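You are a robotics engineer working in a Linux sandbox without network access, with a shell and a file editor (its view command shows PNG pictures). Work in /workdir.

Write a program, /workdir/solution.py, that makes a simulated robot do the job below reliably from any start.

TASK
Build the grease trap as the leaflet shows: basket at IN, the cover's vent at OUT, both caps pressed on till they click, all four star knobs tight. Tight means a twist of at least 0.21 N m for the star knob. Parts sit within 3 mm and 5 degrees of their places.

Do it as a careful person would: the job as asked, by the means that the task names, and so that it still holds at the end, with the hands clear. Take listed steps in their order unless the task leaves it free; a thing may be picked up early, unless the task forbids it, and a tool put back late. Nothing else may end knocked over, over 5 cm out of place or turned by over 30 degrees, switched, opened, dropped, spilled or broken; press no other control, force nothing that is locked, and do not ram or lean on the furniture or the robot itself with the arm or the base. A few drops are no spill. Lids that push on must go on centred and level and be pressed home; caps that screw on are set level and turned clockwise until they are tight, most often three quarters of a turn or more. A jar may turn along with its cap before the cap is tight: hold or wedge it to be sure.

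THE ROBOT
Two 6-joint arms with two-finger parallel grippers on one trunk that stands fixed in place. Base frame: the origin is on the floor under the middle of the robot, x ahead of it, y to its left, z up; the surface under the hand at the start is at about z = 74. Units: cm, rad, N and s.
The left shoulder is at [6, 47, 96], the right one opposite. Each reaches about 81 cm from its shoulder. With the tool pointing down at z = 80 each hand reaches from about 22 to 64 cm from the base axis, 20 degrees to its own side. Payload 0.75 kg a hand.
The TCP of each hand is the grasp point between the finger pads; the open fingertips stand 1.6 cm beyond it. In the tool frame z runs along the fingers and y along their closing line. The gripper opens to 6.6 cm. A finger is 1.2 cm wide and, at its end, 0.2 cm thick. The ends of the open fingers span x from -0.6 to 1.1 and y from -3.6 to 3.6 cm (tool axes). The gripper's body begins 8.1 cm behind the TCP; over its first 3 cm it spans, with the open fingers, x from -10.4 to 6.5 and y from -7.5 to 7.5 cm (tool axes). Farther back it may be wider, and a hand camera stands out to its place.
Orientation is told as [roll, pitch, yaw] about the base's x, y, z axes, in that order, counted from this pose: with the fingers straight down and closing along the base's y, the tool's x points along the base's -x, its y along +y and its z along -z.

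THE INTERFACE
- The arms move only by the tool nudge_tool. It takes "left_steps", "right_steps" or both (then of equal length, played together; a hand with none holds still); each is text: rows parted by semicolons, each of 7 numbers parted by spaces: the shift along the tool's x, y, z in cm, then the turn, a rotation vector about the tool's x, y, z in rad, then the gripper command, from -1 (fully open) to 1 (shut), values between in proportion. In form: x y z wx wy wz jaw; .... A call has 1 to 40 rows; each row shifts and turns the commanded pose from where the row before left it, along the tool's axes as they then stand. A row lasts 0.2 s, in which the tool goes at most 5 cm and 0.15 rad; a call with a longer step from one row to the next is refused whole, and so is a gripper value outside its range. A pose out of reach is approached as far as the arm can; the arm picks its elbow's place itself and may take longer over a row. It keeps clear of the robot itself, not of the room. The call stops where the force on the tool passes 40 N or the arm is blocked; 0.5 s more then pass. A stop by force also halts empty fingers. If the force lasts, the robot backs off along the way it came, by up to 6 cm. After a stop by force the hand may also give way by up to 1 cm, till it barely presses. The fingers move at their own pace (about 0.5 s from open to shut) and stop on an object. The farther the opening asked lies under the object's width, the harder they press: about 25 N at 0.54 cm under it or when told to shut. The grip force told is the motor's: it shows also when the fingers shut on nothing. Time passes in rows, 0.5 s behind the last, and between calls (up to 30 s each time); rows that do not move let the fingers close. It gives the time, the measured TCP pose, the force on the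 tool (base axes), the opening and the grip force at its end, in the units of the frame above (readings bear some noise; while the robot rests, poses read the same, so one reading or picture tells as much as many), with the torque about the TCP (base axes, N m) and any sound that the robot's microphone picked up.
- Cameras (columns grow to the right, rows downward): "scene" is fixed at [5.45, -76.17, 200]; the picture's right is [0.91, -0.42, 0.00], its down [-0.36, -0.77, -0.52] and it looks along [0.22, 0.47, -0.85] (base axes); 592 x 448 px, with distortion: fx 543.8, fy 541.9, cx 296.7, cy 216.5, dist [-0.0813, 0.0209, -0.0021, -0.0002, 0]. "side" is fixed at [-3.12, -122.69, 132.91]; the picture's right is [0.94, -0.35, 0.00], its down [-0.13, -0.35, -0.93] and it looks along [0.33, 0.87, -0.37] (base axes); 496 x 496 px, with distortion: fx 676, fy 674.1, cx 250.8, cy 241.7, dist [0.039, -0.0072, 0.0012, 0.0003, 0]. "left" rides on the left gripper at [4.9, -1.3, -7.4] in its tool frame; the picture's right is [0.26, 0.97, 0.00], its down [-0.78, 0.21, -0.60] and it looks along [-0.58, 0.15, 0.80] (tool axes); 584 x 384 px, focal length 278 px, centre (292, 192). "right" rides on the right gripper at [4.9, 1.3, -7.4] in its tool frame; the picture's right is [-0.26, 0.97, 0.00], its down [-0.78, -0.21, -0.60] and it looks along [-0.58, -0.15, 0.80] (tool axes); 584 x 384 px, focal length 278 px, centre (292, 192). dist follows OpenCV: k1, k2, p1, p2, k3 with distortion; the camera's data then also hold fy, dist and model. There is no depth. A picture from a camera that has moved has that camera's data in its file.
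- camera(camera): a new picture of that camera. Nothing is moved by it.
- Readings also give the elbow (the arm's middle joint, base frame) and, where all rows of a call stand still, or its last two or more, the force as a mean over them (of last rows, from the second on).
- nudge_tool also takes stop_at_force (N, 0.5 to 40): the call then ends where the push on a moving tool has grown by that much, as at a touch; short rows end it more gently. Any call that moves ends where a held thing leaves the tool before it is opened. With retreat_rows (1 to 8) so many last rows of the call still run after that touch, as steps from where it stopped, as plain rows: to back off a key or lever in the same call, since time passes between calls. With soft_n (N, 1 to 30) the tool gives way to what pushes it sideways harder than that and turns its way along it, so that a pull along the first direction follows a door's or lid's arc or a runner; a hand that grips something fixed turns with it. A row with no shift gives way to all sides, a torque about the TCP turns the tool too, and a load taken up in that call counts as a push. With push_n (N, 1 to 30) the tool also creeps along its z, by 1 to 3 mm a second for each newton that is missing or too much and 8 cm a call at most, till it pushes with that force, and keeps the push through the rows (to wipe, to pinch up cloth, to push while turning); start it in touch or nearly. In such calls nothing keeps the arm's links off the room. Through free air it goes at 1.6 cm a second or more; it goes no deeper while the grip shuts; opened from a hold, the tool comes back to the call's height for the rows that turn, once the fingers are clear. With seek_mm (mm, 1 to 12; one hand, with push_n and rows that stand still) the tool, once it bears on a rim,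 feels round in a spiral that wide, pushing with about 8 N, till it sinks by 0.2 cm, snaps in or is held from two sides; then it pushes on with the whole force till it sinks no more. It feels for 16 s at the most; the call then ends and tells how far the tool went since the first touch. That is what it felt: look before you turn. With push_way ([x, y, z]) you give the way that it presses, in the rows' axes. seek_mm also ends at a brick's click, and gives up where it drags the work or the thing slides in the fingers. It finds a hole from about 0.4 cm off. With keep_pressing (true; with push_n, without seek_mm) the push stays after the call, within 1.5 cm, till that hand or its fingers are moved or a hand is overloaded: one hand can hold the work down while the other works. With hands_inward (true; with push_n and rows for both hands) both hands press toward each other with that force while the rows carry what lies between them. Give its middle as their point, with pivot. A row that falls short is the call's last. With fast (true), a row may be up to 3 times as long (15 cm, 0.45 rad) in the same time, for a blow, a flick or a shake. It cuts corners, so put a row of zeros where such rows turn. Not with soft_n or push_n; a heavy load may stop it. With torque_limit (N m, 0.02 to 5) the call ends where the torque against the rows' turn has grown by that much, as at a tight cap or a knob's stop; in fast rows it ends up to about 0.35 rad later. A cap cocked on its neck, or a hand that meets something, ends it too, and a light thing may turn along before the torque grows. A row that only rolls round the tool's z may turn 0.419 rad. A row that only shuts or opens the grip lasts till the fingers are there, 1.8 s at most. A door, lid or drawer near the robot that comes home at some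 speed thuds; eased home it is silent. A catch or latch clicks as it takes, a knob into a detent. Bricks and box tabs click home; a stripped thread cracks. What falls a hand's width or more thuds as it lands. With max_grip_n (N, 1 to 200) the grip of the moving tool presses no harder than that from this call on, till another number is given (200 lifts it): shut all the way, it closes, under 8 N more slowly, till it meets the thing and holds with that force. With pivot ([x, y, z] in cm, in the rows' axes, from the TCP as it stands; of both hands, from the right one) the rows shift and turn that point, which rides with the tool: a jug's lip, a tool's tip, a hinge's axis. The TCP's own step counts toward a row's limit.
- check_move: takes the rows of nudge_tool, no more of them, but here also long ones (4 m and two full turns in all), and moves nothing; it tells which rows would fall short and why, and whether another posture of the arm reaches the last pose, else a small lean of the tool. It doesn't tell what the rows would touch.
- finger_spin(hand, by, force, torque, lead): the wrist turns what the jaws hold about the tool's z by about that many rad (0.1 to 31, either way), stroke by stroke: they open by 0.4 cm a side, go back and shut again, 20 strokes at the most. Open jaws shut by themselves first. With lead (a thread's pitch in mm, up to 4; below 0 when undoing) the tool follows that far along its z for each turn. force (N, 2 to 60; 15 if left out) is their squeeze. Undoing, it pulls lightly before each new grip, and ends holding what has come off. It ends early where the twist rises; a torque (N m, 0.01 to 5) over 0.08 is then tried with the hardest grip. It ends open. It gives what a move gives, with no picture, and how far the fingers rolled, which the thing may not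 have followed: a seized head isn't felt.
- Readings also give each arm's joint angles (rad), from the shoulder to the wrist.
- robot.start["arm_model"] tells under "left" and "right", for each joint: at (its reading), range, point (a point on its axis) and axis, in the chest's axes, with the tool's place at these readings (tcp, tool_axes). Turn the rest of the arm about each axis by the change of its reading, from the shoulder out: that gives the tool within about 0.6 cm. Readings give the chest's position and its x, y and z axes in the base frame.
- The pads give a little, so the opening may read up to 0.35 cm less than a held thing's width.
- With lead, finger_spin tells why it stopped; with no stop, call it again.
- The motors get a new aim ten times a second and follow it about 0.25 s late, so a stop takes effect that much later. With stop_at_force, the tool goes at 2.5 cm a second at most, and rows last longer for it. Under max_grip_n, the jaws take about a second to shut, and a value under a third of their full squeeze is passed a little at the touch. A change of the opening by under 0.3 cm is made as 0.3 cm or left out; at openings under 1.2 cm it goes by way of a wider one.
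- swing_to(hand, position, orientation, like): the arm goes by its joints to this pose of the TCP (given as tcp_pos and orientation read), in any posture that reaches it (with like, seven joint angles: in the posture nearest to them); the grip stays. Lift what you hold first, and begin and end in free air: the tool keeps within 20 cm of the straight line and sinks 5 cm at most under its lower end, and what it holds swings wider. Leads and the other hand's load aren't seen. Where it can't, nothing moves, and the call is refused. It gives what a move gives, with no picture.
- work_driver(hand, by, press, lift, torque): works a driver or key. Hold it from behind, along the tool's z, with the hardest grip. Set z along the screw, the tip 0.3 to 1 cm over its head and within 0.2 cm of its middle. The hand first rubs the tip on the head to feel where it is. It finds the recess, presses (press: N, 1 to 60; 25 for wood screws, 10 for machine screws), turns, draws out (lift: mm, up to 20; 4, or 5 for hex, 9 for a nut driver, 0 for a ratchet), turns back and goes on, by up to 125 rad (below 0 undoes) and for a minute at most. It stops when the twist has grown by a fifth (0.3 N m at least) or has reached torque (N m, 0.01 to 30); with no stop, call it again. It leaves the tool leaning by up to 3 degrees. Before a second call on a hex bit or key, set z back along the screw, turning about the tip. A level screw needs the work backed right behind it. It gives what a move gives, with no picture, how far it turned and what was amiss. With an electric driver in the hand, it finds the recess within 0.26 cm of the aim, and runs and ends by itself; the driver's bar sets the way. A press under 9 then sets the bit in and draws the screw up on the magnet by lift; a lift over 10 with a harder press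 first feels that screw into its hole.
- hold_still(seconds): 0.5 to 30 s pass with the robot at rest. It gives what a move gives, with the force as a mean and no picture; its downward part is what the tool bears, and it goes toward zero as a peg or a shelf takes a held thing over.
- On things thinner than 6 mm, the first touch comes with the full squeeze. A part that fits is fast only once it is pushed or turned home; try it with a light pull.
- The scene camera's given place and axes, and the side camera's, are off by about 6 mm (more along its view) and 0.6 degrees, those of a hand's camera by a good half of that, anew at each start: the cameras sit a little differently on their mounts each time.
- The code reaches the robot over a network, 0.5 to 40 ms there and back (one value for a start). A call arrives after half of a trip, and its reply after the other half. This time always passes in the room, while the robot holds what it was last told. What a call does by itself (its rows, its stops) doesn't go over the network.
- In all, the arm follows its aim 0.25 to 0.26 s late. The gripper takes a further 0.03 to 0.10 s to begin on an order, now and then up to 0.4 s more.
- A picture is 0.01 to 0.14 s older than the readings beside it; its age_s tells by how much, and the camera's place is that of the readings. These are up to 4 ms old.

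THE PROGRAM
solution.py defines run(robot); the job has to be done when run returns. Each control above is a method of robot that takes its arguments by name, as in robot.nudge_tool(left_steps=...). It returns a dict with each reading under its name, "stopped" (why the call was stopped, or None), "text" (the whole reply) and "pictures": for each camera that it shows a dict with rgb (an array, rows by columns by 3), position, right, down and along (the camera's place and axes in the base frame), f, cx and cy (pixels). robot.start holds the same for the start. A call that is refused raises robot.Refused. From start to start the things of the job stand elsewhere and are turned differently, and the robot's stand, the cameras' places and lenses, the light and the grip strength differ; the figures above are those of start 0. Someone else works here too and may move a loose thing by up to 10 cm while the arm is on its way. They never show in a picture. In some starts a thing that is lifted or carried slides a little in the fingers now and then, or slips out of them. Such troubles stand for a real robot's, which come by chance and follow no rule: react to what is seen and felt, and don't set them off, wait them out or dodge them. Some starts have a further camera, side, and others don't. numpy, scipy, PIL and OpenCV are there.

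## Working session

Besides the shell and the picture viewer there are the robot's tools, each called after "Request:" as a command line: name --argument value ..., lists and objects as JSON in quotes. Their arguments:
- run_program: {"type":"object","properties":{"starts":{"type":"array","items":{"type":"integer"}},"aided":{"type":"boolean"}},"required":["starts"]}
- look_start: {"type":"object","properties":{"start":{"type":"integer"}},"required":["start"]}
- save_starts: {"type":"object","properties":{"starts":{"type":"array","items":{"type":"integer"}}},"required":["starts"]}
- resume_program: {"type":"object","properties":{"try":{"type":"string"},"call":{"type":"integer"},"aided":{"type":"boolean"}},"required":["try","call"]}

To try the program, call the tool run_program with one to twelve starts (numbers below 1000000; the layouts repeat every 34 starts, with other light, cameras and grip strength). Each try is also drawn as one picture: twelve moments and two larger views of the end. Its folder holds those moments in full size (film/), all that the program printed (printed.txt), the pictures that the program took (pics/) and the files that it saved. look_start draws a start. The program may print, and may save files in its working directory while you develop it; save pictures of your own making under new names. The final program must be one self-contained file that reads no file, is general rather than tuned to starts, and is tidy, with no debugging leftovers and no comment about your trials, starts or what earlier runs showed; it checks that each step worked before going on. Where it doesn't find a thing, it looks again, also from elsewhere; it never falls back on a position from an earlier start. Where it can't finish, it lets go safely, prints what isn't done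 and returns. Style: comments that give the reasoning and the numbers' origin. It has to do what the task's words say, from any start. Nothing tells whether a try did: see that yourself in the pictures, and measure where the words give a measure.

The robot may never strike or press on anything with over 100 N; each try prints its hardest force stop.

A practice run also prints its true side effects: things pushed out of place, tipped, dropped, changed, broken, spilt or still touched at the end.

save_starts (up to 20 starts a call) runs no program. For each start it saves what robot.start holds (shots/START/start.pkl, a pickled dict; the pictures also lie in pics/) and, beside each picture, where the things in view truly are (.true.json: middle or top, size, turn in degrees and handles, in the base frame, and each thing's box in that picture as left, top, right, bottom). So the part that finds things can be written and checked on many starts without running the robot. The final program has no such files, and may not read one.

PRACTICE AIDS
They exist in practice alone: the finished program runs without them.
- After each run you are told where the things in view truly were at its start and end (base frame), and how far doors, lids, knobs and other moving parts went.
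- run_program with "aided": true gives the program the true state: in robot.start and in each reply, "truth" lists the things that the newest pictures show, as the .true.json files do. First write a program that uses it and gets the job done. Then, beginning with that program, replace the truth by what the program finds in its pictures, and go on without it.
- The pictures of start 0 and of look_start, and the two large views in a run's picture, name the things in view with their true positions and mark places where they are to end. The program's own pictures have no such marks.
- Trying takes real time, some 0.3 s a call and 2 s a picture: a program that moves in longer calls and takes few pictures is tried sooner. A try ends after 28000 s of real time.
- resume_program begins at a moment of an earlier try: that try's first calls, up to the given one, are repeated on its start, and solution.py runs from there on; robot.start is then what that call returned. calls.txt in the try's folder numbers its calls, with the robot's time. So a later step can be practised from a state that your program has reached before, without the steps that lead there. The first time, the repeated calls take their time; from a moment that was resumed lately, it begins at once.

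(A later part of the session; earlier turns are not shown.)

```bash
cd /workdir; cat dev/m4_vision.py dev/m6_calib.py dev/drv.py dev/rp.py tmp/mk.py tmp/sm.py tmp/ed.py tmp/build.py
```

```text
from m2_shape import *
# ======================================================================================
# Seeing: a shape's pose is found by laying its edges on the edges of a picture.
# ======================================================================================


class View:
    """One picture, free of distortion, with the pose of its camera (x right, y down, z along)."""

    def __init__(self, picture, pose=None):
        rgb = np.ascontiguousarray(picture["rgb"])
        self.f = np.array([picture["f"], picture.get("fy", picture["f"])])
        self.centre = np.array([picture["cx"], picture["cy"]]) - 0.5      # pixel i spans i to i + 1
        if "dist" in picture:
            K = np.array([[self.f[0], 0, self.centre[0]], [0, self.f[1], self.centre[1]], [0, 0, 1]])
            rgb = cv2.undistort(rgb, K, np.array(picture["dist"], float))
        self.rgb = rgb.astype(np.float32)
        self.size = np.array(rgb.shape[1::-1])
        told = frame(np.c_[picture["right"], picture["down"], picture["along"]], picture["position"])
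        self.pose = frame(rot(rotvec(told)), told[:3, 3]) if pose is None else pose
        self.free = np.ones(rgb.shape[:2], bool)        # False where the fingers are
        self.arm = self.colours = None
        # Colour gradients at twice the resolution, as a share of the brightness around them, so that
        # edges count alike in light and shade.
        fine = cv2.GaussianBlur(cv2.resize(self.rgb, None, fx=2, fy=2, interpolation=cv2.INTER_CUBIC), (0, 0), 1.2)
        gx, gy = (cv2.Sobel(fine, cv2.CV_32F, *d, ksize=1) for d in ((1, 0), (0, 1)))
        mean = np.full((1, 3), 1 / 3, np.float32)
        self.tensor = cv2.merge([cv2.transform(g, mean) for g in (gx * gx, gx * gy, gy * gy)])
        self.light = cv2.GaussianBlur(cv2.transform(self.rgb, mean), (0, 0), 3) + 40

    def project(self, points):
        local = apply(inv(self.pose), points)
        return local[..., :2] / np.maximum(local[..., 2:], 0.5) * self.f + self.centre

    def rays(self, pixels):
        pixels = np.asarray(pixels, float)
        local = np.concatenate([(pixels - self.centre) / self.f, np.ones(pixels.shape[:-1] + (1,))], -1)
        return local @ self.pose[:3, :3].T

    def on_plane(self, pixels, z):
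        rays = self.rays(pixels)
        return self.pose[:3, 3] + rays * (z - self.pose[2, 3]) / np.minimum(rays[..., 2:], -1e-3)

    def shows(self, pixels, rim=3):
        inside = ((pixels >= rim) & (pixels < self.size - 1 - rim)).all(-1)
        index = np.clip(np.rint(pixels), 0, self.size - 1).astype(int)
        return inside & self.free[index[..., 1], index[..., 0]]

    def silhouette(self, bodies):
        """The pixels that convex bodies cover, each given by its corners."""
        mask = np.zeros(self.free.shape, np.uint8)
        for corners in bodies:
            if ((corners - self.pose[:3, 3]) @ self.pose[:3, 2]).max() > 0.5:
                cv2.fillConvexPoly(mask, cv2.convexHull(np.rint(self.project(corners)).astype(np.int32)), 1)
        return mask

    def blank(self, bodies, rim):
        self.free &= cv2.dilate(self.silhouette(bodies), np.ones((2 * rim + 1, 2 * rim + 1), np.uint8)) == 0

    def blank_balls(self, balls):
        depth = (balls[:, :3] - self.pose[:3, 3]) @ self.pose[:3, 2]
        free = self.free.astype(np.uint8)
        for ball, pixel, z in zip(balls, self.project(balls[:, :3]), depth):
            if z > ball[3] + 1:
                cv2.circle(free, np.rint(pixel).astype(int).tolist(), int(self.f[0] * ball[3] / z) + 2, 0, -1)
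        self.free = free > 0

    def hidden(self, points, things, grow=0.0):
        """Which points lie behind one of the things, given as (shape, pose)."""
        eye = self.pose[:3, 3]
        rays = points - eye
        length = np.linalg.norm(rays, axis=1)
        hidden = np.zeros(len(points), bool)
        for shape, T in things:
            to = apply(T, shape.middle) - eye
            along = np.clip(rays @ to / length, 0, length)
            near = np.flatnonzero(~hidden & (to @ to - 2 * along * (rays @ to) / length + along ** 2
                                             < (shape.radius + abs(grow)) ** 2))
            if len(near):
                back = inv(T)
                met = shape.entry(apply(back, eye), apply(back, points[near]), grow)
                hidden[near] = met < 1 - max(grow, 0) * 3 / length[near]
        return hidden

    def visible_edges(self, shape, T, others=()):
        """Indices into shape.edges of the samples that the picture should show."""
        points, tangents = shape.edges(apply(inv(T), self.pose[:3, 3]))
        points, tangents = apply(T, points), tangents @ T[:3, :3].T
        rays = points - self.pose[:3, 3]
        index = np.flatnonzero(self.shows(self.project(points)) & (rays @ self.pose[:3, 2] > 2)
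                               & (np.abs((unit(rays) * tangents).sum(1)) < 0.97))
        index = index[~self.hidden(points[index], [(shape, T)], -0.012)]
        index = index[~self.hidden(points[index], others, 0.05)]
        return index, points[index], tangents[index]

    def normals(self, points, tangents):
        """Pixels of edge samples, their normals there, and the move along these for a cm in space."""
        pixels = self.project(points)
        along = unit(self.project(points + 0.01 * tangents) - pixels)
        normals = np.c_[along[:, 1], -along[:, 0]]
        depth = (points - self.pose[:3, 3]) @ self.pose[:3, 2]
        local = np.c_[normals * self.f, -(normals * (pixels - self.centre)).sum(1)] / depth[:, None]
        return pixels, normals, local @ self.pose[:3, :3].T

    def peaks(self, pixels, normals, reach):
        """Edges of the picture that cross the normals: strength (0 to 1) and offset, per half pixel."""
        offsets = np.arange(-2 * reach - 1, 2 * reach + 2) / 2
        at = (pixels[:, None] + offsets[:, None] * normals[:, None]).astype(np.float32)
        side = np.c_[-normals[:, 1], normals[:, 0]].astype(np.float32)[:, None]
        tensor = sum(cv2.remap(self.tensor, 2 * (at + s * side) + 0.5, None, cv2.INTER_LINEAR)
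                     for s in (-1.2, 0, 1.2)) / 3
        nx, ny = normals.T.astype(np.float32)
        across = (tensor * np.c_[nx * nx, 2 * nx * ny, ny * ny][:, None]).sum(2)
        lengthwise = tensor[..., 0] + tensor[..., 2] - across
        slope = np.sqrt(np.maximum(across, 0))
        before, here, after = slope[:, :-2], slope[:, 1:-1], slope[:, 2:]
        # A true edge runs the way the model's does; 4 % of the brightness per pixel counts as half sure.
        light = cv2.remap(self.light, at, None, cv2.INTER_LINEAR, borderMode=cv2.BORDER_REPLICATE)
        clear = np.sqrt(np.maximum(across - 4 * lengthwise, 0)) / light
        clear = (clear * self.shows(at, 1))[:, 1:-1]
        strength = clear ** 2 / (clear ** 2 + 0.04 ** 2) * ((here >= before) & (here > after))
        between = np.clip(0.25 * (before - after) / np.minimum(before - 2 * here + after, -1e-6), -0.25, 0.25)
        return strength, offsets[1:-1] + between


def edge_samples(shape, T, views, others, most):
    """The visible edge samples in each view, and how far a step of the pose moves them across, in pixels."""
    samples = []
    for view in views:
        _, points, tangents = view.visible_edges(shape, T, others)
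        if len(points) > most:
            keep = np.linspace(0, len(points) - 1, most).astype(int)
            points, tangents = points[keep], tangents[keep]
        if len(points):
            pixels, normals, slopes = view.normals(points, tangents)
            samples.append((view, pixels, normals, np.c_[slopes, np.cross(points - T[:3, 3], slopes)]))
    return samples


def search(shape, T, cov, views, others, starts, keep):
    """The best few poses within the spread cov about T.

    For steps this small every edge sample just slides along its normal, so the picture is read once, along
    these normals, and many starting poses climb at the same time on ever less blurred copies of it."""
    samples = edge_samples(shape, T, views, others, 350)
    if not samples:
        return []
    J = np.vstack([s[3] for s in samples]).astype(np.float32)
    reach = int(np.clip(2.7 * np.percentile(np.sqrt(((J @ cov) * J).sum(1)), 85) + 3, 5, 60))
    strength = np.vstack([view.peaks(pixels, normals, reach)[0] for view, pixels, normals, _ in samples])
    offsets = (np.arange(strength.shape[1], dtype=np.float32) - 2 * reach) / 2
    rows = np.arange(len(J)) * strength.shape[1]
    JJ = (J[:, :, None] * J[:, None]).reshape(-1, 36)
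    prior = np.linalg.inv(cov)
    steps = np.random.default_rng(0).standard_normal((starts, 6)) @ np.linalg.cholesky(cov).T
    steps[0] = 0
    for blur in np.geomspace(max(reach / 7, 1.3), 0.9, 4):
        kernel = np.exp(-0.5 * (np.arange(-int(6 * blur), int(6 * blur) + 1) / (2 * blur)) ** 2)[None]
        mass, pull = (cv2.filter2D(a, -1, kernel, borderType=cv2.BORDER_CONSTANT).ravel()
                      for a in (strength, strength * offsets))
        for _ in range(5):
            slide = steps.astype(np.float32) @ J.T
            at = rows + np.clip(np.rint(2 * slide + 2 * reach), 0, 4 * reach).astype(int)
            near = np.maximum(mass[at], 0) * (np.abs(slide) < reach)
            weight = near / (near + 0.3) / (near + 0.3) / (6 * blur ** 2)
            A = (weight * near @ JJ).reshape(-1, 6, 6) + prior
            steps = np.linalg.solve(A, (weight * pull[at] @ J)[..., None])[..., 0]
    score = np.minimum(near, 1).sum(1) - 2 * ((steps @ prior) * steps).sum(1)
    best = []
    for k in np.argsort(-score):
        if all(np.percentile(np.abs(slide[k] - slide[j]), 85) > 2 for j in best):
            best.append(k)
            if len(best) == keep:
                break
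    return [moved(T, steps[k]) for k in best]


def refine(shape, T, mean, cov, views, others):
    """Pull the shape's edges onto the nearest ones in the pictures, to a fraction of a pixel."""
    prior = np.linalg.inv(cov)
    for blurs in ((2.0, 1.6, 1.3, 1.0), (1.2, 0.9, 0.7, 0.7, 0.7)):
        samples = edge_samples(shape, T, views, others, 700)
        if not samples:
            return None
        J = np.vstack([s[3] for s in samples])
        strength, offsets = (np.vstack(a) for a in zip(*(v.peaks(p, n, 5) for v, p, n, _ in samples)))
        step, home = np.zeros(6), step_to(T, mean)
        for blur in blurs:
            near = strength * np.exp(-0.5 * ((offsets - (J @ step)[:, None]) / blur) ** 2)
            mass = near.sum(1)
            # Samples of one edge err together, so each counts as if it were off by 1.2 pixels.
            weight = 1 / (mass + 0.2) / 1.2 ** 2
            info = (J * (weight * mass)[:, None]).T @ J
            step = np.linalg.solve(info + prior, J.T @ (weight * (near * offsets).sum(1)) + prior @ home)
        T = moved(T, step)
    off = step_to(mean, T)
    share = np.minimum(mass, 1).mean()
    return SimpleNamespace(pose=T, info=info, cov=np.linalg.inv(info + prior), share=share, count=len(J),
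                           score=len(J) * (share - 0.25) - off @ prior @ off)


def fit(shape, T, cov, views, others=(), starts=48, keep=3):
    """The pose of a shape that is expected at T with the spread cov. `share` of its edges were found."""
    best = None
    for rough in search(shape, T, cov, views, others, starts, keep) if starts else [T]:
        found = refine(shape, rough, T, cov, views, others)
        if found and (best is None or found.score > best.score):
            best = found
    return best
from m5_arm import *
# ======================================================================================
# Calibration: what the motors' readings are off by, from how things at rest look out of several postures.
# ======================================================================================


def loosened(info, floor):
    """Information that is nowhere surer than the covariance `floor` allows."""
    return info @ np.linalg.inv(np.eye(6) + floor @ info)


def find_fingers(view, opening):
    """A hand's camera sees its own fingers, and so where it truly sits. That is 0.35 cm off its told place,
    and twice that along its view; from so near, such steps are too large for a single search."""
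    tips, cov, along = finger_tips(opening), spread(0.35, 0.35, 0.35, 0.35), view.pose[:3, 2]
    fits = [fit(tips, view.pose @ shift(step) @ inv(view.pose), cov, [view], keep=1)
            for step in product((-0.3, 0.3), (-0.3, 0.3), np.arange(-1.8, 1.9, 0.6))]
    best = max(filter(None, fits), key=lambda found: found.share)
    return refine(tips, best.pose, np.eye(4), cov + block_diag(0.3 * np.outer(along, along), np.zeros((3, 3))), [view], ())


class Calibration:
    """Least squares over both arms' joint offsets and camera mounts and the poses of some landmarks."""

    def __init__(self, arms):
        self.arms, self.marks, self.sightings = arms, [], []
        self.mounts = []
        for arm in arms:
            found = find_fingers(View(arm.robot.start["pictures"][arm.name], arm.told_mount), arm.opening)
            arm.mount = inv(found.pose) @ arm.told_mount
            self.mounts.append((arm.mount, np.linalg.inv(found.cov + spread(0.03, 0.03, 0.1, 0.1))))
        self.solve()

    def add_mark(self, shape, pose, cov):
        self.marks.append(SimpleNamespace(shape=shape, pose=pose, first=pose, sure=np.linalg.inv(cov)))
        self.solve()
        return self.marks[-1]

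    def slopes(self, view, mark):
        """The camera's pose, and how each unknown moves the landmark as this camera places it."""
        arm, at = view.arm, mark.pose[:3, 3]
        tool, points, axes = chain(arm.side, angles(arm.side, view.read) + arm.offsets)
        camera, R = tool @ arm.mount, tool[:3, :3]
        J = np.zeros((6, 24 + 6 * len(self.marks)))
        k, m = 12 * self.arms.index(arm), 24 + 6 * [other is mark for other in self.marks].index(True)
        J[:, k:k + 6] = np.c_[np.cross(axes, at - points), axes].T
        J[:3, k + 6:k + 9] = R
        J[:, k + 9:k + 12] = np.c_[np.cross(R.T, at - camera[:3, 3]), R.T].T
        J[:, m:m + 6] = -np.eye(6)
        return camera, J

    def solve(self):
        for _ in range(4):
            priors = []
            for arm, (mount, sure) in zip(self.arms, self.mounts):
                priors += [(np.diag(1 / (np.array([2, 2, 2, 3, 3, 3]) * DEG) ** 2), -arm.offsets),
                           (sure, step_to(arm.mount, mount))]
            priors += [(mark.sure, step_to(mark.pose, mark.first)) for mark in self.marks]
            A, b = block_diag(*(sure for sure, _ in priors)), np.concatenate([sure @ off for sure, off in priors])
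            for seen in self.sightings:
                camera, J = self.slopes(seen, seen.mark)
                off, sure = step_to(camera @ seen.pose, seen.mark.pose), in_axes(seen.sure, camera)
                sure = sure / (1 + seen.doubt / 20)         # a wrong fit soon counts for little
                seen.doubt = off @ in_axes(seen.sure, camera) @ off
                A, b = A + J.T @ sure @ J, b + J.T @ sure @ off
            self.cov = np.linalg.inv(A)
            steps = iter((self.cov @ b).reshape(-1, 6))
            for arm in self.arms:
                arm.offsets, arm.mount = arm.offsets + next(steps), moved(arm.mount, next(steps))
            for mark in self.marks:
                mark.pose = moved(mark.pose, next(steps))

    def look_for(self, mark, view, others=()):
        """Fit a landmark within what is still unknown."""
        view.arm.pose_view(view)
        J = self.slopes(view, mark)[1]
        cov = J @ self.cov @ J.T + spread(0.15, 0.15, 0.3, 0.3)
        return fit(mark.shape, mark.pose, cov, [view], others, starts=200 if cov[0, 0] + cov[1, 1] > 2 else 48)

    def add(self, mark, view, found):
        back = inv(view.pose)
        # The arm's model itself is good to about half a millimetre and a tenth of a degree.
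        sure = in_axes(loosened(found.info, spread(0.05, 0.05, 0.1, 0.1)), back)
        self.sightings.append(SimpleNamespace(mark=mark, arm=view.arm, read=view.read, pose=back @ found.pose,
                                              sure=sure, doubt=0.0))
        self.solve()
"""Development driver: tracing and checkpoints."""
from me_main import *
import dbg
from dbg import *
cv2.setNumThreads(1)
def short(r): return ' | '.join(l for l in r['text'].split('\n') if not l.startswith(('right_','left_','chest','left joints','right joints','clock')))
def setup(overlays=True):
    B=Builder
    import m8_world,mb_handle,mc_insert,md_knob,me_main
    record([m8_world,mb_handle,mc_insert,md_knob,me_main])
    trace(B)
    f=lambda p:None if p is None else '(%.1f,%.1f,%.0f)'%(p[0],p[1],p[2]/DEG)
    wrap_method(B,'work',before=lambda w,s:(log('=== WORK',w.done,s.name),save(w,f'step{w.done}')))
    S=Screwing
    wrap_method(S,'finish',before=lambda j:(log('=== SCREW',j.arm.name,'range',round((j.first-j.last)/DEG)),save(j.world,f'screw{j.world.done}')),after=lambda r,j:log(' screwed',fmt(j.knob.seat),tru(j.knob)))
    wrap_method(S,'wrench',before=lambda j:log('  wrench'),after=lambda r,j:log('  wrenched %.2f'%r))
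    wrap_method(S,'twist',after=lambda r,j:log('   twist %.2f'%r,j.arm.opening,'q6 %.2f'%j.arm.q[5]))
    wrap_method(S,'see',after=lambda r,j:log('   knob',fmt(j.knob.seat),[(t['centre'],t['yaw']) for t in P[0].truth if t['name']=='star knob' and norm(j.knob.middle-t['centre'])<2],'tank',fmt(j.world.tank.pose)))
    wrap_method(Arm,'press_till_click',before=lambda a:log('  preclick',a.force,fmt(a.tool)),after=lambda r,a:log('  click',a.clicked,a.force,fmt(a.tool)))
    wrap_method(Arm,'ease',before=lambda a:log('  ease',a.force,fmt(a.tool)))
    wrap_method(B,'insert',before=lambda w,a,s,seat:(log(' insert',a.name,'lean',round(np.arccos(min(1,-(w.tank.pose@seat@inv(a.hold))[2,2]))/DEG)),save(w,f'insert{w.done}')))
    wrap_method(B,'station_for',after=lambda r,w,t,s,_:log(' station',f(place_of(w.tank.pose)),'->',f(r)))
    wrap_method(B,'press',before=lambda w,c:log(' PRESS'))
    wrap_method(B,'set_down',before=lambda w,a,p:log(' set_down',fmt(p)))
    wrap_method(B,'recover',before=lambda w,put_back:log(' RECOVER',put_back))
    wrap_method(B,'watch',after=lambda r,w,*a:r or log(' NO WATCH'))
    J=Placing; rel=lambda j:fmt(inv(j.world.tank.pose@j.step.seat)@j.arm.tool@j.arm.hold)
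    wrap_method(J,'enter',before=lambda j,wy:log('  before',rel(j)),after=lambda r,j,wy:log('  enter',r,'height %.2f'%j.height,rel(j),j.arm.force))
    wrap_method(J,'is_inside',after=lambda r,j:r or log('  NOT INSIDE'))
    wrap_method(J,'find_stud',after=lambda r,j:log('  stud',j.seat[:2,3],P[0].fit and (round(P[0].fit.share,2),P[0].fit.count)))
    wrap_method(J,'catches',after=lambda r,j,d:log('  catches',r,fmt(j.offset),j.arm.force,'drift',d))
    js=J.sight
    def sight(j):
        b=fmt(j.offset); js(j); j.world.others(); log('  sight',b,'->',fmt(j.offset),tru(j.arm.held),'| tank',fmt(j.world.tank.pose),tru(j.world.tank),j.arm.force)
    J.sight=sight
    wrap_method(B,'release',before=lambda w,a:a.held and log('  release',fmt(inv(w.tank.pose)@a.tool@a.hold),a.force,a.opening))
    wrap_method(B,'add',after=lambda r,w,n,p:log(' found',n,fmt(p),tru(w.things[-1])))
    wrap_method(Arm,'push',before=lambda a,force,**k:log('  prepush',a.force),after=lambda r,a,force,**k:log('  push',force,k,a.clicked,short(a.reply)[:130]))
    c=B.confirm
    def confirm(w,t,s,seat,views):
        try: return c(w,t,s,seat,views)
        finally:
            r=P[0].fit; log('  confirm',t.seat is not None,r and f'{r.share:.2f} n{r.count} '+fmt(inv(w.tank.pose)@r.pose),tru(t),'| tank',fmt(w.tank.pose),tru(w.tank))
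    B.confirm=confirm
def main(robot,run=None,call=0,until=99,overlays=True,hook=None,post=None,skip=0):
    robot=start(robot,call); setup(overlays); del STEPS[:skip]; until-=skip
    try:
        if run:
            w=load(glob.glob(f'/workdir/runs/{run}*/ck_{call}.pkl')[0])
        else:
            w=Builder(robot); w.look_round(); log('offsets',w.left.offsets/DEG,w.right.offsets/DEG); w.rate_stations()
        if hook: hook(w)
        del STEPS[until:]
        w.build()
        post and post(w)
        if until+skip>=14: w.withdraw(); log('DONE',P[0].clock)
        else: save(w,'end')
    except Exception: log(traceback.format_exc())
def knobtest(w):
    knob=w.pieces.pop(); w.things.append(knob); w.set_tank(w.tank.pose)
    w.tank.shape=w.tank.kind.shape=joined([(SHAPES['closed tank'],np.eye(4)),*((p.shape,p.seat) for p in w.pieces)],0.5)
    for dx,z in ((0,2.35),(0.38,1.95),(0.2,1.95),(0.55,1.95),(0,1.95),(0.38,2.35),(0.38,1.95)):
        j=Screwing(w,knob); arm=j.arm; G=frame(DOWN,z*Z)@shift(-dx*X)
        arm.jaw=WIDE; w.go(arm,j.tool(j.flats(),SPINNING)@shift(-3*Z)); j.see()
        T=j.tool(j.flats(),G); arm.move(T@shift(-3*Z),T,pace=1.2)
        a=j.close(G); wd=arm.opening; out=[]; y0=yaw_of(w.tank.pose)
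        for k in range(9):
            arm.follow(j.arc(a-0.06*k,a-0.06*k-0.06,G),pace=1.0,bound=True); t=-np.dot(arm.reply[arm.name+'_torque'],arm.read[:3,2]); out.append('%.2f/%.2f'%(t,arm.opening))
            if arm.opening<wd-0.15 or t>0.62: break
        j.go_back(a); arm.move(arm.tool@shift(-3*Z))
        log('LAB',dx,z,wd,' '.join(out),'tank turned %.1f'%(wrap(yaw_of(w.tank.pose)-y0)/DEG))
def by_start(**kw):
    """Arguments of main by the start's number: s16=dict(...), other=dict(...)"""
    return kw.get('s'+os.getcwd().split('start')[-1],kw.get('other',{}))
"""Replay of recorded fits."""
import glob,json,pickle,os,time
from me_main import *
from show import overlay,sheet
from dbg import fmt,stp,NM
np.set_printoptions(precision=2,suppress=True,linewidth=200)
class Run:
    def __init__(s,run):
        s.d=sorted(glob.glob(f'/workdir/runs/{run}*'))[0]; s.fits=[]; f=open(s.d+'/fits.pkl','rb')
        try:
            while 1:
                d=pickle.load(f)
                if 'new' in d: SHAPES[d['new']]=d['shape']
                else: s.fits.append(SimpleNamespace(**d))
        except EOFError: pass
        s.pics=sorted((p for p in glob.glob(s.d+'/pics/*.png') if not os.path.basename(p).startswith('000_')),key=lambda p:int(os.path.basename(p).split('_')[0]))
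        if not os.path.exists(s.d+'/first_call') or int(open(s.d+'/first_call').read()): s.pics=s.pics[1:] if len(s.pics)>max(v[0] for f in s.fits for v in f.views) else s.pics
    def view(s,k,pose,free):
        p=s.pics[k-1]; d=json.load(open(p[:-4]+'.json')); d['rgb']=cv2.imread(p)[:,:,::-1]
        v=View(d,pose); v.free=cv2.imdecode(free,0)>0; v.arm=SimpleNamespace(calibrated=True); return v
    def get(s,f): return SHAPES[f.name],f.T,f.cov,[s.view(*v) for v in f.views],[(SHAPES[n],p) for n,p in f.others if n]
def true_pose(f):
    t=[t for t in f.truth if t['name']==NM.get(f.name,f.name)]; m=apply(f.res[0] if f.res else f.T,SHAPES[f.name].middle)
    return min(t,key=lambda t:norm(m-t['centre'])) if t else None
if __name__=='__main__':
    # rp.py run scale cols call[.index][:crop]...   (no call: list)
    import sys; R=Run(sys.argv[1]); ims=[]
    for a in sys.argv[4:]:
        a,*crop=a.split(':'); n,*k=a.split('.'); F=[f for f in R.fits if f.n==int(n)]
        for j,f in enumerate(F): print(n,j,f.by,f.name,len(f.views),f.res and (fmt(f.res[0]),round(f.res[1],2),f.res[2]))
        f=F[int(k[0]) if k else -1]; sh,T,cov,views,others=R.get(f)
        for v in views:
            im=overlay(v,[(sh,f.res[0] if f.res else T)],float(sys.argv[2]),crop and list(map(int,crop[0].split(','))),tag=a,others=others); ims.append(im)
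    if os.path.exists('/workdir/tmp/a.png'): os.remove('/workdir/tmp/a.png')
    sheet(ims,int(sys.argv[3]))
import sys
# usage: mk.py "args of main"
open('/workdir/solution.py','w').write(f'''import os
os.environ['OMP_NUM_THREADS']=os.environ['OPENBLAS_NUM_THREADS']='1'
import sys; sys.path.insert(0,'/workdir/dev')
from drv import *
def run(robot):
    main(robot,{sys.argv[1] if len(sys.argv)>1 else ''})
''')
"""Short summary of runs: sm.py prefix"""
import sys,glob,re
for d in sorted(glob.glob(f'/workdir/runs/{sys.argv[1]}*')):
    try: L=open(d+'/out.txt').read().split('\n')
    except FileNotFoundError: continue
    print('#####',d.split('/')[-1]); step=None; n=''
    for l in L:
        m=re.match(r'(\d+) (.*)',l)
        if m: n,t=m.groups()
        else: t=l
        if not l.strip(): continue
        if t.startswith('=== WORK'): step=t.split()[2]
        if not m and not l.startswith('  ') or re.search(r'STOP(?!.*(torque grew|it sank))|SOUND(?!.*snap)|enter False|catches False|NOT INSIDE|confirm False|PRESS|set_down|NO WATCH|DONE|rec .* False|station.* -> \(',t):
            print(f'[{step}] {n}',t.strip()[:int(sys.argv[2]) if len(sys.argv)>2 else 110])
def sub(path,*pairs):
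    p='/workdir/dev/'+path; s=open(p).read()
    for a,b in zip(pairs[::2],pairs[1::2]):
        assert s.count(a)==1,(path,s.count(a),a[:80])
        s=s.replace(a,b)
    open(p,'w').write(s)
def cut(path,a,b,new):
    """Replace from the start of a up to (not including) b; b=None: to the end."""
    p='/workdir/dev/'+path; s=open(p).read()
    assert s.count(a)==1,(path,s.count(a),a); i=s.index(a); j=len(s) if b is None else s.index(b,i+1)
    open(p,'w').write(s[:i]+new+s[j:])
import glob,re
out=[open('/workdir/dev/head.txt').read()]
for p in sorted(glob.glob('/workdir/dev/m[0-9a-z]_*.py')):
    s=re.sub(r'^from m\w_\w+ import \*\n','',open(p).read(),flags=re.M)
    out.append(s.strip('\n')+'\n\n\n')
open('/workdir/solution.py','w').write(''.join(out).rstrip('\n')+'\n')
```

```bash
cd /workdir; cat dev/dbg.py; python tmp/sm.py 035_start109 150; python tmp/sm.py 035_start110 150;
```

```text
"""Development helpers: call counting, checkpoints, logs."""
import sys,os,pickle,time,traceback,glob
import m3_parts,m7_find,m4_vision
from m1_geom import *
np.set_printoptions(precision=2,suppress=True,linewidth=200)
T0=time.process_time()
class Proxy:
    def __init__(s,robot,n=0): s.__dict__.update(r=robot,n=n,truth={},clock=0,last=None,shots=0); open('first_call','w').write(str(n))
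    def __getattr__(s,k):
        v=getattr(s.r,k)
        if k in('Refused','start'): return v
        def f(**kw):
            s.n+=1; r=v(**kw); s.clock=r.get('clock',s.clock); s.last=r
            if r.get('stopped'): log('   STOP',k,r['stopped'])
            for l in r.get('text','').splitlines():
                if l.startswith('heard'): log('   SOUND',l,r.get('heard'))
            th=r.get('truth'); s.shots+=k=='camera'
            if th and k=='camera':
                s.truth=th['things'] if isinstance(th,dict) else th
            return r
        return f
P=[None]
def log(*a): print(f'{P[0].n if P[0] else 0}',*a,flush=True)
def ids():
    d={id(v):('k',k) for k,v in m7_find.KINDS.items()}; d.update({id(v):('s',k) for k,v in m3_parts.SHAPES.items()}); return d
def save(obj,tag):
    D=ids()
    class Pk(pickle.Pickler):
        def persistent_id(s,o): return ('r',0) if o is P[0] else D.get(id(o))
    Pk(open(f'ck_{P[0].n}.pkl','wb')).dump(obj); log('CK',tag,f'{P[0].clock:.0f}s cpu{time.process_time()-T0:.0f}')
def load(path):
    class Up(pickle.Unpickler):
        def persistent_load(s,p): return P[0] if p[0]=='r' else (m7_find.KINDS if p[0]=='k' else m3_parts.SHAPES)[p[1]]
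    w=Up(open(path,'rb')).load()
    from copy import copy
    for t in w.things: t.__dict__.setdefault('misses',[]); t.__dict__.setdefault('clicked',False)
    for a in w.arms: a.__dict__.setdefault('clicked',False)
    if not hasattr(w,'pieces'):
        w.pieces=[]; w.tank.kind=copy(w.tank.kind)
        for t in list(w.things):
            if t.seat is not None: t.seat[2,3]=0.2 if t.seat[2,3]<1 else 6.2; w.absorb(t)
    if w.scene: w.scene.k=0
    return w
def fmt(T): return f'({T[0,3]:.2f} {T[1,3]:.2f} {T[2,3]:.2f} y{yaw_of(T)/DEG:.1f} t{tilt_of(T)/DEG:.1f})'
def stp(v): return '('+' '.join(f'{x:.2f}' for x in v[:3])+' | '+' '.join(f'{x/DEG:.1f}' for x in v[3:])+')'
NM={'tank':'grease trap tank','closed tank':'grease trap cover','basket':'strainer basket','cover':'grease trap cover','board':'lid board','rack':'trap parts board'}
def tru(thing):
    c=[t for t in P[0].truth if t['name']==NM.get(thing.name,thing.name)]
    if not c: return 'truth?'
    m=apply(thing.pose,[0,0,14.83] if thing.name=='closed tank' else m3_parts.SHAPES[thing.name].middle)
    t=min(c,key=lambda t:norm(m-t['centre']))
    return f"E{np.round(m-t['centre'],2)} Y{t['yaw']:.0f} T{t['tilt']}"
VIEWS=[]
def keep(view,things,tag):
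    """Save an overlay picture."""
    from show import overlay
    os.makedirs('ov',exist_ok=True)
    cv2.imwrite(f'ov/{P[0].n:04d}_{len(VIEWS):03d}_{tag}.jpg',overlay(view,things,2,tag=f'{P[0].n} {tag}'),[1,88]); VIEWS.append(0)
def wrap_method(cls,name,before=None,after=None):
    f=getattr(cls,name)
    def g(self,*a,**k):
        if before: before(self,*a,**k)
        r=f(self,*a,**k)
        if after: after(r,self,*a,**k)
        return r
    setattr(cls,name,g)
def start(robot,n=0):
    sys.stdout=open('out.txt','w',buffering=1); P[0]=Proxy(robot,n); return P[0]
FITS=[]
def record(mods):
    """Keep every fit's inputs, for replay offline."""
    import m4_vision
    V=m4_vision.View; init=V.__init__; names={id(v):k for k,v in m3_parts.SHAPES.items()}
    def vi(s,*a,**k): init(s,*a,**k); s.k=P[0].shots
    V.__init__=vi
    out=open('fits.pkl','wb')
    def fit(shape,T,cov,views,others=(),**k):
        r=m4_vision.fit(shape,T,cov,views,others,**k)
        for s in [shape]+[s for s,_ in others]:
            if id(s) not in names: names[id(s)]='tank%d'%len(names); FITS.append(s); pickle.dump(dict(new=names[id(s)],shape=s),out)
        if 1:
            pickle.dump(dict(n=P[0].n,by=sys._getframe(1).f_code.co_name,name=names[id(shape)],T=T,cov=cov,k=k,views=[(v.k,v.pose,cv2.imencode('.png',v.free.astype(np.uint8))[1]) for v in views],others=[(names.get(id(s)),p) for s,p in others],res=r and (r.pose,r.share,r.count),truth=P[0].truth),out); out.flush()
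        P[0].__dict__['fit']=r
        return r
    for m in mods: m.fit=fit
def trace(cls):
    """Log the main methods."""
    wrap_method(cls,'recognise',after=lambda r,w,t,views,hint:log(' rec',t.name,r,fmt(t.pose),tru(t)))
    wrap_method(cls,'take',before=lambda w,a,t,g:log(' take',a.name,t.name,g),after=lambda r,w,a,t,g:log('  took',a.opening,'lean',round(np.arccos(min(1,-a.tool[2,2]))/DEG),tru(t)))
    wrap_method(cls,'fit_held',after=lambda r,w,a,view:log('  held',r and f'{r.share:.2f} n{r.count}','hold',a.hold[:3,3],'%.0f'%(np.arctan2(a.hold[0,2],-a.hold[2,2])/DEG),a.opening))
##### 035_start109
[0] 56 station (52.7,-6.7,119) -> (43.5,-6.5,90)
[4] 231 enter False height 12.17 (0.02 -0.97 12.17 y179.3 t1.8) [ 4.1  3.7 10.3]
[6] 288 station (43.7,-6.8,90) -> (43.5,-3.5,-90)
[6] 339 outlet tee: the outlet tee is no longer where it was
[6] 342 outlet tee: the right arm does not reach that far
[6] 343 outlet tee: the right arm does not reach that far
[6] 344 outlet tee: the right arm does not reach that far
[6] 345 outlet tee: the right arm does not reach that far
[6] 346 outlet tee: the right arm does not reach that far
[6] 347 outlet tee: the right arm does not reach that far
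[6] 348 m1_geom.Setback: 7 tries were in vain
##### 035_start110
[0] 55 station (55.5,-7.6,-72) -> (48.0,-9.5,-70)
[1] 124 enter False height 12.17 (-0.23 0.32 12.17 y0.3 t1.7) [0.1 1.3 8.6]
[2] 164 enter False height 12.17 (-0.08 0.64 12.17 y-0.7 t2.0) [ 0.4 -0.2  7.3]
[5] 273 enter False height 5.42 (-0.47 0.93 5.42 y-179.2 t1.4) [ -6.  -10.9   7.2]
[6] 295 station (49.1,-9.1,-74) -> (46.5,-5.0,-80)
[7] 351 station (46.8,-5.0,-81) -> (45.0,-5.0,80)
[7] 388 rec tank False (44.76 -5.00 74.20 y80.3 t0.0) E[-3.04 -0.4   0.1 ] Y68 T0
[8] 448 station (44.8,-4.8,81) -> (49.5,-0.5,-10)
[11] 736 station (49.5,-0.6,-11) -> (49.5,-0.5,170)
[11] 774 star knob: neither hand can draw the closed tank on
[11] 783 station (51.8,-8.0,-28) -> (49.5,-0.5,170)
[11] 788 star knob: neither hand can draw the closed tank on
[11] 797 station (51.8,-7.9,-28) -> (49.5,-0.5,170)
[11] 802 star knob: neither hand can draw the closed tank on
[11] 811 station (51.8,-7.9,-28) -> (49.5,-0.5,170)
[11] 816 star knob: neither hand can draw the closed tank on
[11] 825 station (51.8,-7.9,-28) -> (49.5,-0.5,170)
[11] 830 star knob: neither hand can draw the closed tank on
[11] 839 station (51.8,-7.9,-28) -> (49.5,-0.5,170)
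[11] 844 star knob: neither hand can draw the closed tank on
[11] 853 station (51.8,-7.9,-28) -> (49.5,-0.5,170)
[11] 858 star knob: neither hand can draw the closed tank on
[11] 858 m1_geom.Setback: 7 tries were in vain
```

```bash
cd /workdir; grep -n "" runs/035_start109/out.txt | awk -F: '$2+0>=286' | cut -c1-200 | sed -n 1,50p; echo; awk '$1+0>=730 && $1+0<=790' runs/035_start110/out.txt | cut -c1-200
```

```text
141:288  rec outlet tee True (47.37 -51.13 75.72 y-49.8 t60.6) E[ 0.08  0.21 -0.11] Y-50 T60
142:288  station (43.7,-6.8,90) -> (43.5,-3.5,-90)
143:292  rec tank True (43.73 -6.67 74.24 y89.3 t0.1) E[-0.27  0.25  0.14] Y89 T0
144:293  take right tank 6
145:299   took 0.3 lean 8 E[-0.23  0.13  0.14] Y89 T0
146:301   release (-0.93 -8.17 -0.02 y-117.5 t1.0) [6.2 8.7 3.1] 0.3
147:307  rec tank True (52.09 -7.46 74.25 y-27.0 t0.0) E[-0.21  0.34  0.15] Y-27 T0
148:308  take right tank 40
149:316   took 0.3 lean 15 E[-0.25  0.4   0.03] Y-27 T0
150:318   release (-9.36 -0.65 -0.08 y-63.3 t0.5) [ 2.7 -0.4 -7.6] 0.33
151:324  rec tank True (44.14 -3.96 74.39 y-93.8 t0.2) E[-0.35  0.31  0.29] Y-94 T0
152:325  take right tank 46
153:330   took 0.3 lean 1 E[-0.36  0.29  0.2 ] Y-94 T0
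154:333   release (-0.37 -0.46 0.01 y3.4 t0.3) [ 9.9  3.2 -1.8] 0.3
155:339  rec tank True (43.88 -3.63 74.32 y-91.4 t0.2) E[-0.31  0.26  0.22] Y-92 T0
156:339  take right outlet tee 302
158:342  RECOVER False
160:343  RECOVER True
162:344  RECOVER False
164:345  RECOVER True
166:346  RECOVER False
168:347  RECOVER True
170:348 Traceback (most recent call last):

731    knob (-10.00 8.90 13.67 y79.7 t0.0) [([41.2, 10.5, 88.3], 129.0)] tank (49.45 -0.56 74.21 y-11.2 t0.0)
731   wrenched 0.31
732  screwed (-10.00 8.90 13.67 y79.7 t0.0) E[ 0.16 -0.39  0.38] Y129 T0
732 === WORK 11 star knob
732 CK step11 1657s cpu116
736  rec star knob True (49.16 27.33 75.13 y42.6 t0.0) E[ 0.36 -0.27  0.33] Y163 T0
736  station (49.5,-0.6,-11) -> (49.5,-0.5,170)
741  rec closed tank True (49.35 -0.42 74.48 y-11.5 t0.5) E[ 0.14 -0.14  0.31] Y-11 T0
742  take right closed tank 1
748   took 1.54 lean 46 E[ 0.21 -0.16  0.26] Y-11 T0
751   release (3.96 -6.81 -0.05 y-17.3 t0.2) [-1.4  1.7 -5.4] 1.67
757  rec closed tank True (51.91 -8.06 74.41 y-24.2 t0.7) E[ 0.07 -0.16  0.24] Y-24 T0
758  take right closed tank 0
766   took 1.57 lean 46 E[ 0.11 -0.25  0.33] Y-24 T0
768   release (-0.22 0.06 0.01 y-8.4 t0.4) [ 6.  11.7  0.9] 1.65
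774  rec closed tank True (51.80 -7.85 74.42 y-27.9 t0.5) E[ 0.17 -0.25  0.25] Y-27 T0
774  RECOVER False
778  rec closed tank True (51.77 -7.99 74.47 y-27.8 t0.5) E[ 0.21 -0.29  0.3 ] Y-27 T0
778 === WORK 11 star knob
778 CK step11 1746s cpu121
783  rec star knob True (49.18 27.27 75.23 y42.5 t0.0) E[ 0.38 -0.33  0.43] Y163 T0
783  station (51.8,-8.0,-28) -> (49.5,-0.5,170)
788  rec closed tank True (51.77 -7.86 74.41 y-27.9 t0.6) E[ 0.15 -0.19  0.24] Y-27 T0
788  RECOVER True
```

```bash
cd /workdir; export OMP_NUM_THREADS=1; python dev/rp.py 035_start109 1.3 2 342 288; python tmp/sm.py 035_start107 150; python tmp/sm.py 035_start106 150
```

```text
342 0 take outlet tee 1 ('(47.42 -51.02 75.63 y-49.3 t59.6)', np.float64(0.33), 158)
288 0 recognise outlet tee 2 ('(47.37 -51.13 75.72 y-49.8 t60.6)', np.float64(0.62), 605)
##### 035_start107
[0] 57 station (43.1,-4.0,-96) -> (33.0,-2.0,90)
[6] 304 set_down (40.00 -51.00 75.58 y47.7 t58.0)
[6] 337 NOT INSIDE
[6] 348 NOT INSIDE
[6] 361 NOT INSIDE
[6] 361 outlet tee: the right arm does not reach that far
[6] 370 outlet tee: as it is held, the outlet tee does not reach its place
[6] 373 set_down (40.30 -50.86 75.36 y46.8 t57.7)
[9] 491 set_down (27.41 1.99 87.53 y0.0 t0.0)
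[9] 502 rec star knob False (27.41 1.99 87.53 y0.0 t0.0) E[-0.39  0.39  0.03] Y60 T0
[9] 514 rec star knob False (33.46 14.05 75.79 y-91.1 t104.3) E[  5.68  13.23 -12.71] Y60 T0
[9] 524 star knob: no grasp reaches the star knob and its place
[9] 534 rec star knob False (33.10 14.10 75.98 y-105.7 t101.5) E[  5.32  13.28 -12.48] Y60 T0
[9] 543 rec star knob False (27.40 16.36 75.80 y-97.7 t98.8) E[  0.39  14.85 -12.62] Y60 T0
[9] 543 star knob: the star knob is nowhere to be seen
[9] 575 rec star knob False (27.40 16.36 75.80 y-97.7 t98.8) E[  0.39  14.85 -12.62] Y60 T0
[9] 581 rec star knob False (33.00 14.11 75.87 y-99.3 t104.0) E[  5.23  13.28 -12.62] Y60 T0
[9] 606 star knob: no grasp reaches the star knob and its place
[9] 614 star knob: no grasp reaches the star knob and its place
[9] 622 star knob: no grasp reaches the star knob and its place
[9] 630 star knob: no grasp reaches the star knob and its place
[9] 638 rec star knob False (75.55 -21.99 75.84 y-8.9 t98.7) E[ 46.96 -23.56 -12.58] Y60 T0
[9] 644 star knob: no grasp reaches the star knob and its place
[9] 644 m1_geom.Setback: 7 tries were in vain
##### 035_start106
[0] 55 station (54.6,-2.5,-104) -> (40.5,-5.0,90)
[6] 309 station (41.3,-4.3,93) -> (46.5,5.5,170)
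[6] 446 outlet tee: the tank is no longer where it was
[7] 484 station (46.7,3.9,164) -> (46.5,5.5,-10)
[9] 836 star knob: the knob does not get tight
[9] 929 star knob: the knob does not get tight
[11] 1130 station (45.9,6.0,-14) -> (45.0,-0.5,120)
[12] 1309 station (45.1,-1.1,120) -> (48.0,-5.0,150)
[13] 1479 DONE 3144.4
```

View /workdir/tmp/a.png

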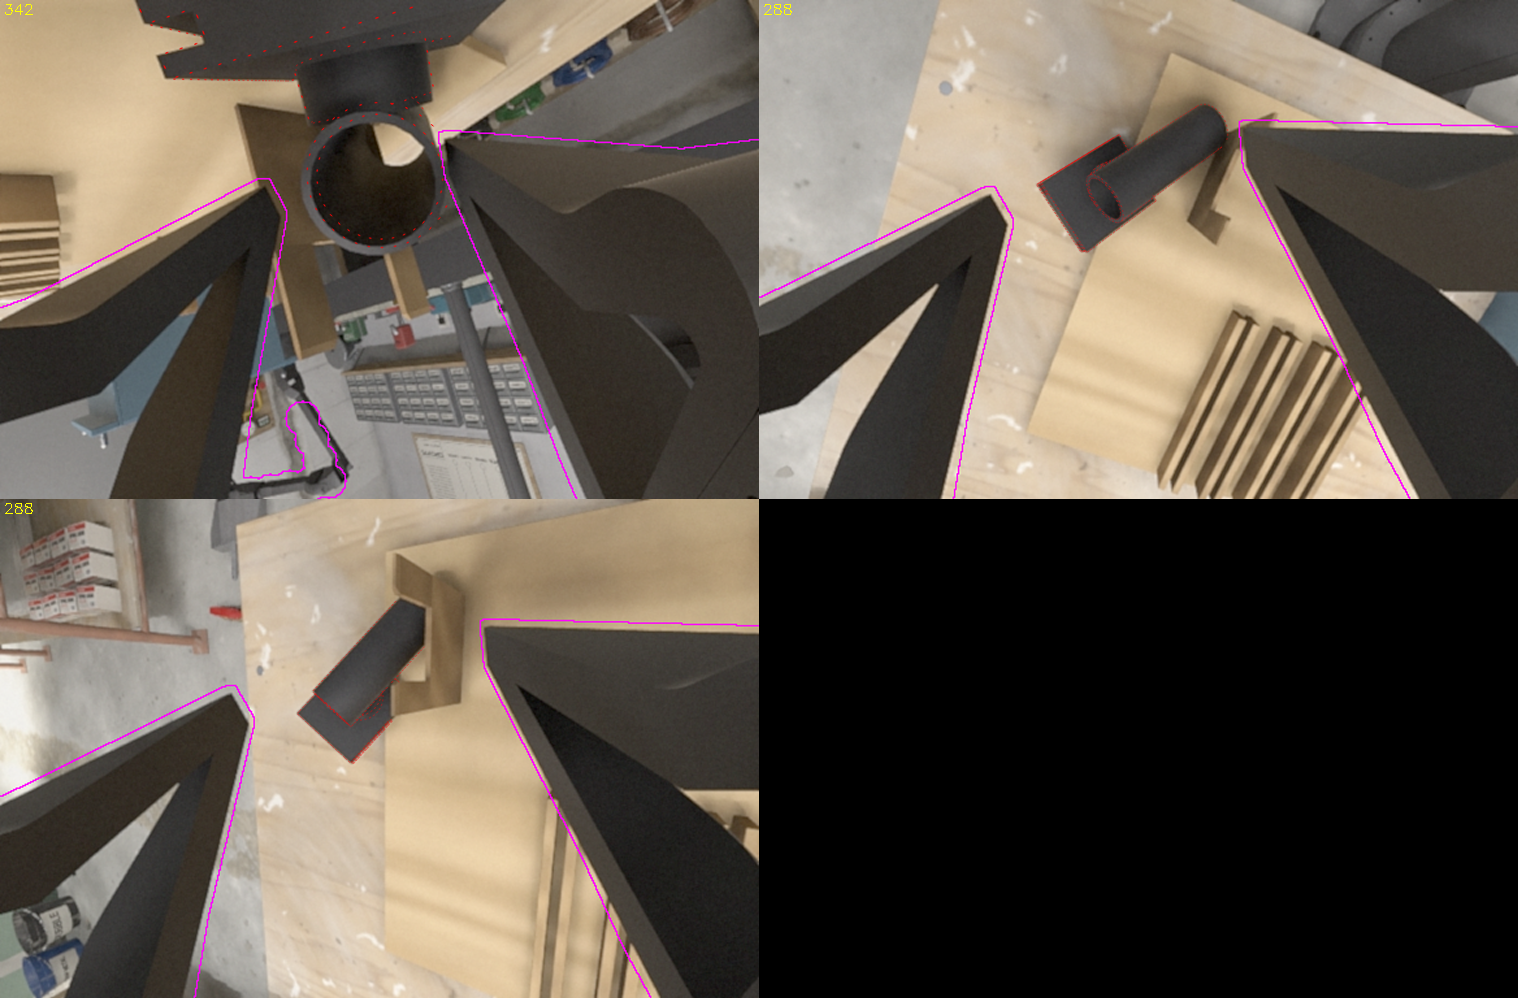

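```bash
cd /workdir; awk '$1+0>=312 && $1+0<=400' runs/035_start107/out.txt | cut -c1-215 | grep -v -e held -e CK
```

```text
314  rec outlet tee True (40.34 -50.88 75.39 y47.3 t57.9) E[-0.91 -0.29 -0.19] Y48 T58
314  station (33.3,-1.3,91) -> None
314  take right outlet tee 179
318   took 3.07 lean 35 E[-0.96 -0.27 -0.21] Y48 T58
319  insert right lean 30
325   sight (-0.29 0.42 12.24 y0.5 t2.1) -> (-0.17 0.20 12.26 y0.3 t2.4) E[-0.21 -0.07 -0.08] Y92 T3 | tank (33.44 -1.41 74.09 y91.0 t0.2) E[-0.34 -0.13 -0.01] Y92 T0 [0.5 0.9 3.1]
328   sight (-0.28 -0.20 7.12 y-0.4 t0.1) -> (-0.13 -0.36 7.08 y-0.5 t0.1) E[-0.26 -0.13 -0.11] Y91 T0 | tank (33.44 -1.41 74.10 y91.0 t0.1) E[-0.34 -0.12  0.  ] Y92 T0 [0.  0.8 2.9]
332   before (-0.04 -0.11 7.06 y-0.2 t0.1)
334   prepush [1.6 0.5 9.2]
335   push 6 {'seek_mm': 6} False the right tool went since the first touch: [0.0, -0.29, -0.72] | stopped in row 10 (right hand): it sank and bears again, or is he
335   enter True height 5.04 (-0.08 -0.25 5.05 y-0.4 t0.5) [-2.7 -2.1  0.6]
337   sight (-0.08 -0.25 5.05 y-0.4 t0.5) -> (0.18 -0.32 5.82 y-0.1 t13.1) E[-0.21 -0.16 -0.03] Y91 T13 | tank (33.48 -1.12 74.12 y90.6 t0.1) E[-0.3  -0.12  0.02] Y91 T0 [-2.7 -2.1  0.6]
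337   NOT INSIDE
341   sight (0.05 -0.21 7.54 y-0.1 t0.3) -> (0.15 -0.38 7.51 y-0.3 t0.4) E[-0.22 -0.1  -0.09] Y91 T0 | tank (33.51 -1.07 74.09 y90.6 t0.1) E[-0.27 -0.08 -0.01] Y91 T0 [ -6.7 -13.5  -2.9]
344   before (0.03 0.04 7.13 y-0.2 t0.1)
346   enter True height 4.87 (0.37 0.05 4.89 y-0.1 t0.8) [2.2 7.4 1.8]
348   sight (0.37 0.05 4.89 y-0.1 t0.8) -> (0.81 -0.14 5.12 y-0.1 t5.5) E[-0.19 -0.16 -0.07] Y91 T5 | tank (33.46 -1.22 74.11 y90.6 t0.1) E[-0.32 -0.13  0.01] Y91 T0 [2.2 7.4 1.8]
348   NOT INSIDE
352   sight (0.02 -0.06 7.39 y0.1 t0.0) -> (0.23 -0.24 7.35 y-0.3 t0.3) E[-0.17 -0.   -0.02] Y91 T0 | tank (33.50 -1.33 74.11 y90.7 t0.2) E[-0.28 -0.05  0.01] Y91 T0 [ -6.4 -11.5  -1.7]
356   before (-0.17 0.05 6.63 y-0.1 t0.6)
358   prepush [7.  9.7 4.8]
359   push 6 {'seek_mm': 6} False the right tool went since the first touch: [0.03, -0.14, -0.88] | stopped in row 10 (right hand): it sank and bears again, or is h
359   enter True height 4.90 (-0.07 -0.11 4.93 y0.3 t1.5) [-1.6 -5.3  0.7]
361   sight (-0.07 -0.11 4.93 y0.3 t1.5) -> (0.16 -0.30 5.82 y-0.2 t15.8) E[-0.17 -0.1  -0.11] Y91 T15 | tank (33.50 -1.02 74.11 y90.5 t0.2) E[-0.28 -0.12  0.01] Y91 T0 [-1.6 -5.3  0.7]
361   NOT INSIDE
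362  RECOVER False
369  rec tank True (33.49 -0.91 74.18 y90.4 t0.1) E[-0.3  -0.02  0.08] Y91 T0
369 === WORK 6 outlet tee
369  insert right lean 2
370  RECOVER True
373  set_down (40.30 -50.86 75.36 y46.8 t57.7)
377   release (-50.04 -6.69 1.26 y-43.8 t57.9) [-8.   1.1  5.9] 3.07
384  rec tank True (33.46 -0.94 74.20 y90.3 t0.1) E[-0.36 -0.04  0.1 ] Y91 T0
384 === WORK 6 outlet tee
388  rec outlet tee True (40.61 -50.87 75.39 y47.2 t58.0) E[-0.85 -0.28 -0.18] Y47 T58
388  station (33.5,-0.9,90) -> None
388  take right outlet tee 179
393   took 3.07 lean 35 E[-1.08 -0.25 -0.21] Y47 T58
394  insert right lean 30
400   sight (-0.12 0.56 12.12 y0.7 t2.3) -> (0.04 0.33 12.20 y0.6 t2.5) E[-0.2  -0.12 -0.02] Y92 T3 | tank (33.48 -0.96 74.10 y90.4 t0.2) E[-0.3  -0.08 -0.  ] Y91 T0 [0.9 2.9 2.6]
```

```bash
cd /workdir; export OMP_NUM_THREADS=1; python dev/rp.py 035_start107 1.2 2 337.0 337.3 348.0 348.3; awk '$1+0>=400 && $1+0<=420' runs/035_start107/out.txt | cut -c1-215 | grep -v -e held -e CK
```

```text
337 0 sight tank20 1 ('(33.50 -1.06 74.09 y90.6 t0.3)', np.float64(0.63), 259)
337 1 sight tank20 1 ('(33.47 -1.12 74.13 y90.6 t0.1)', np.float64(0.59), 144)
337 2 sight outlet tee 1 ('(33.72 11.94 86.22 y90.4 t13.2)', np.float64(0.66), 296)
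337 0 sight tank20 1 ('(33.50 -1.06 74.09 y90.6 t0.3)', np.float64(0.63), 259)
337 1 sight tank20 1 ('(33.47 -1.12 74.13 y90.6 t0.1)', np.float64(0.59), 144)
337 2 sight outlet tee 1 ('(33.72 11.94 86.22 y90.4 t13.2)', np.float64(0.66), 296)
400   sight (-0.12 0.56 12.12 y0.7 t2.3) -> (0.04 0.33 12.20 y0.6 t2.5) E[-0.2  -0.12 -0.02] Y92 T3 | tank (33.48 -0.96 74.10 y90.4 t0.2) E[-0.3  -0.08 -0.  ] Y91 T0 [0.9 2.9 2.6]
403   sight (-0.40 -0.52 7.36 y-0.7 t0.4) -> (-0.22 -0.65 7.34 y-0.8 t0.4) E[-0.23 -0.11 -0.05] Y90 T0 | tank (33.49 -0.98 74.10 y90.4 t0.2) E[-0.29 -0.09  0.  ] Y91 T0 [0.3 1.8 2.1]
407   before (0.04 0.11 7.06 y0.3 t0.3)
409   enter True height 4.91 (0.01 0.00 4.91 y0.1 t0.3) [0.8 0.3 2.9]
411   sight (0.01 0.00 4.91 y0.1 t0.3) -> (0.06 -0.05 4.86 y0.3 t0.4) E[-0.26 -0.03 -0.03] Y91 T0 | tank (33.50 -0.91 74.11 y90.2 t0.1) E[-0.39 -0.11  0.01] Y91 T0 [0.8 0.3 2.9]
413   release (12.79 0.11 6.22 y0.1 t0.0) [-1.5 -5.1  8.1] 3.07
417   confirm True 0.78 n514 (12.89 -0.06 6.22 y-0.2 t0.1) E[-0.27 -0.21 -0.07] Y91 T0 | tank (33.50 -1.02 74.10 y90.5 t0.3) E[-0.27 -0.13  0.  ] Y91 T0
417 === WORK 7 rodding capTraceback (most recent call last):
  File "/workdir/dev/rp.py", line 31, in <module>
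    f=F[int(k[0]) if k else -1]; sh,T,cov,views,others=R.get(f)
      ~^^^^^^^^^^^^^^^^^^^^^^^^
IndexError: list index out of range
```

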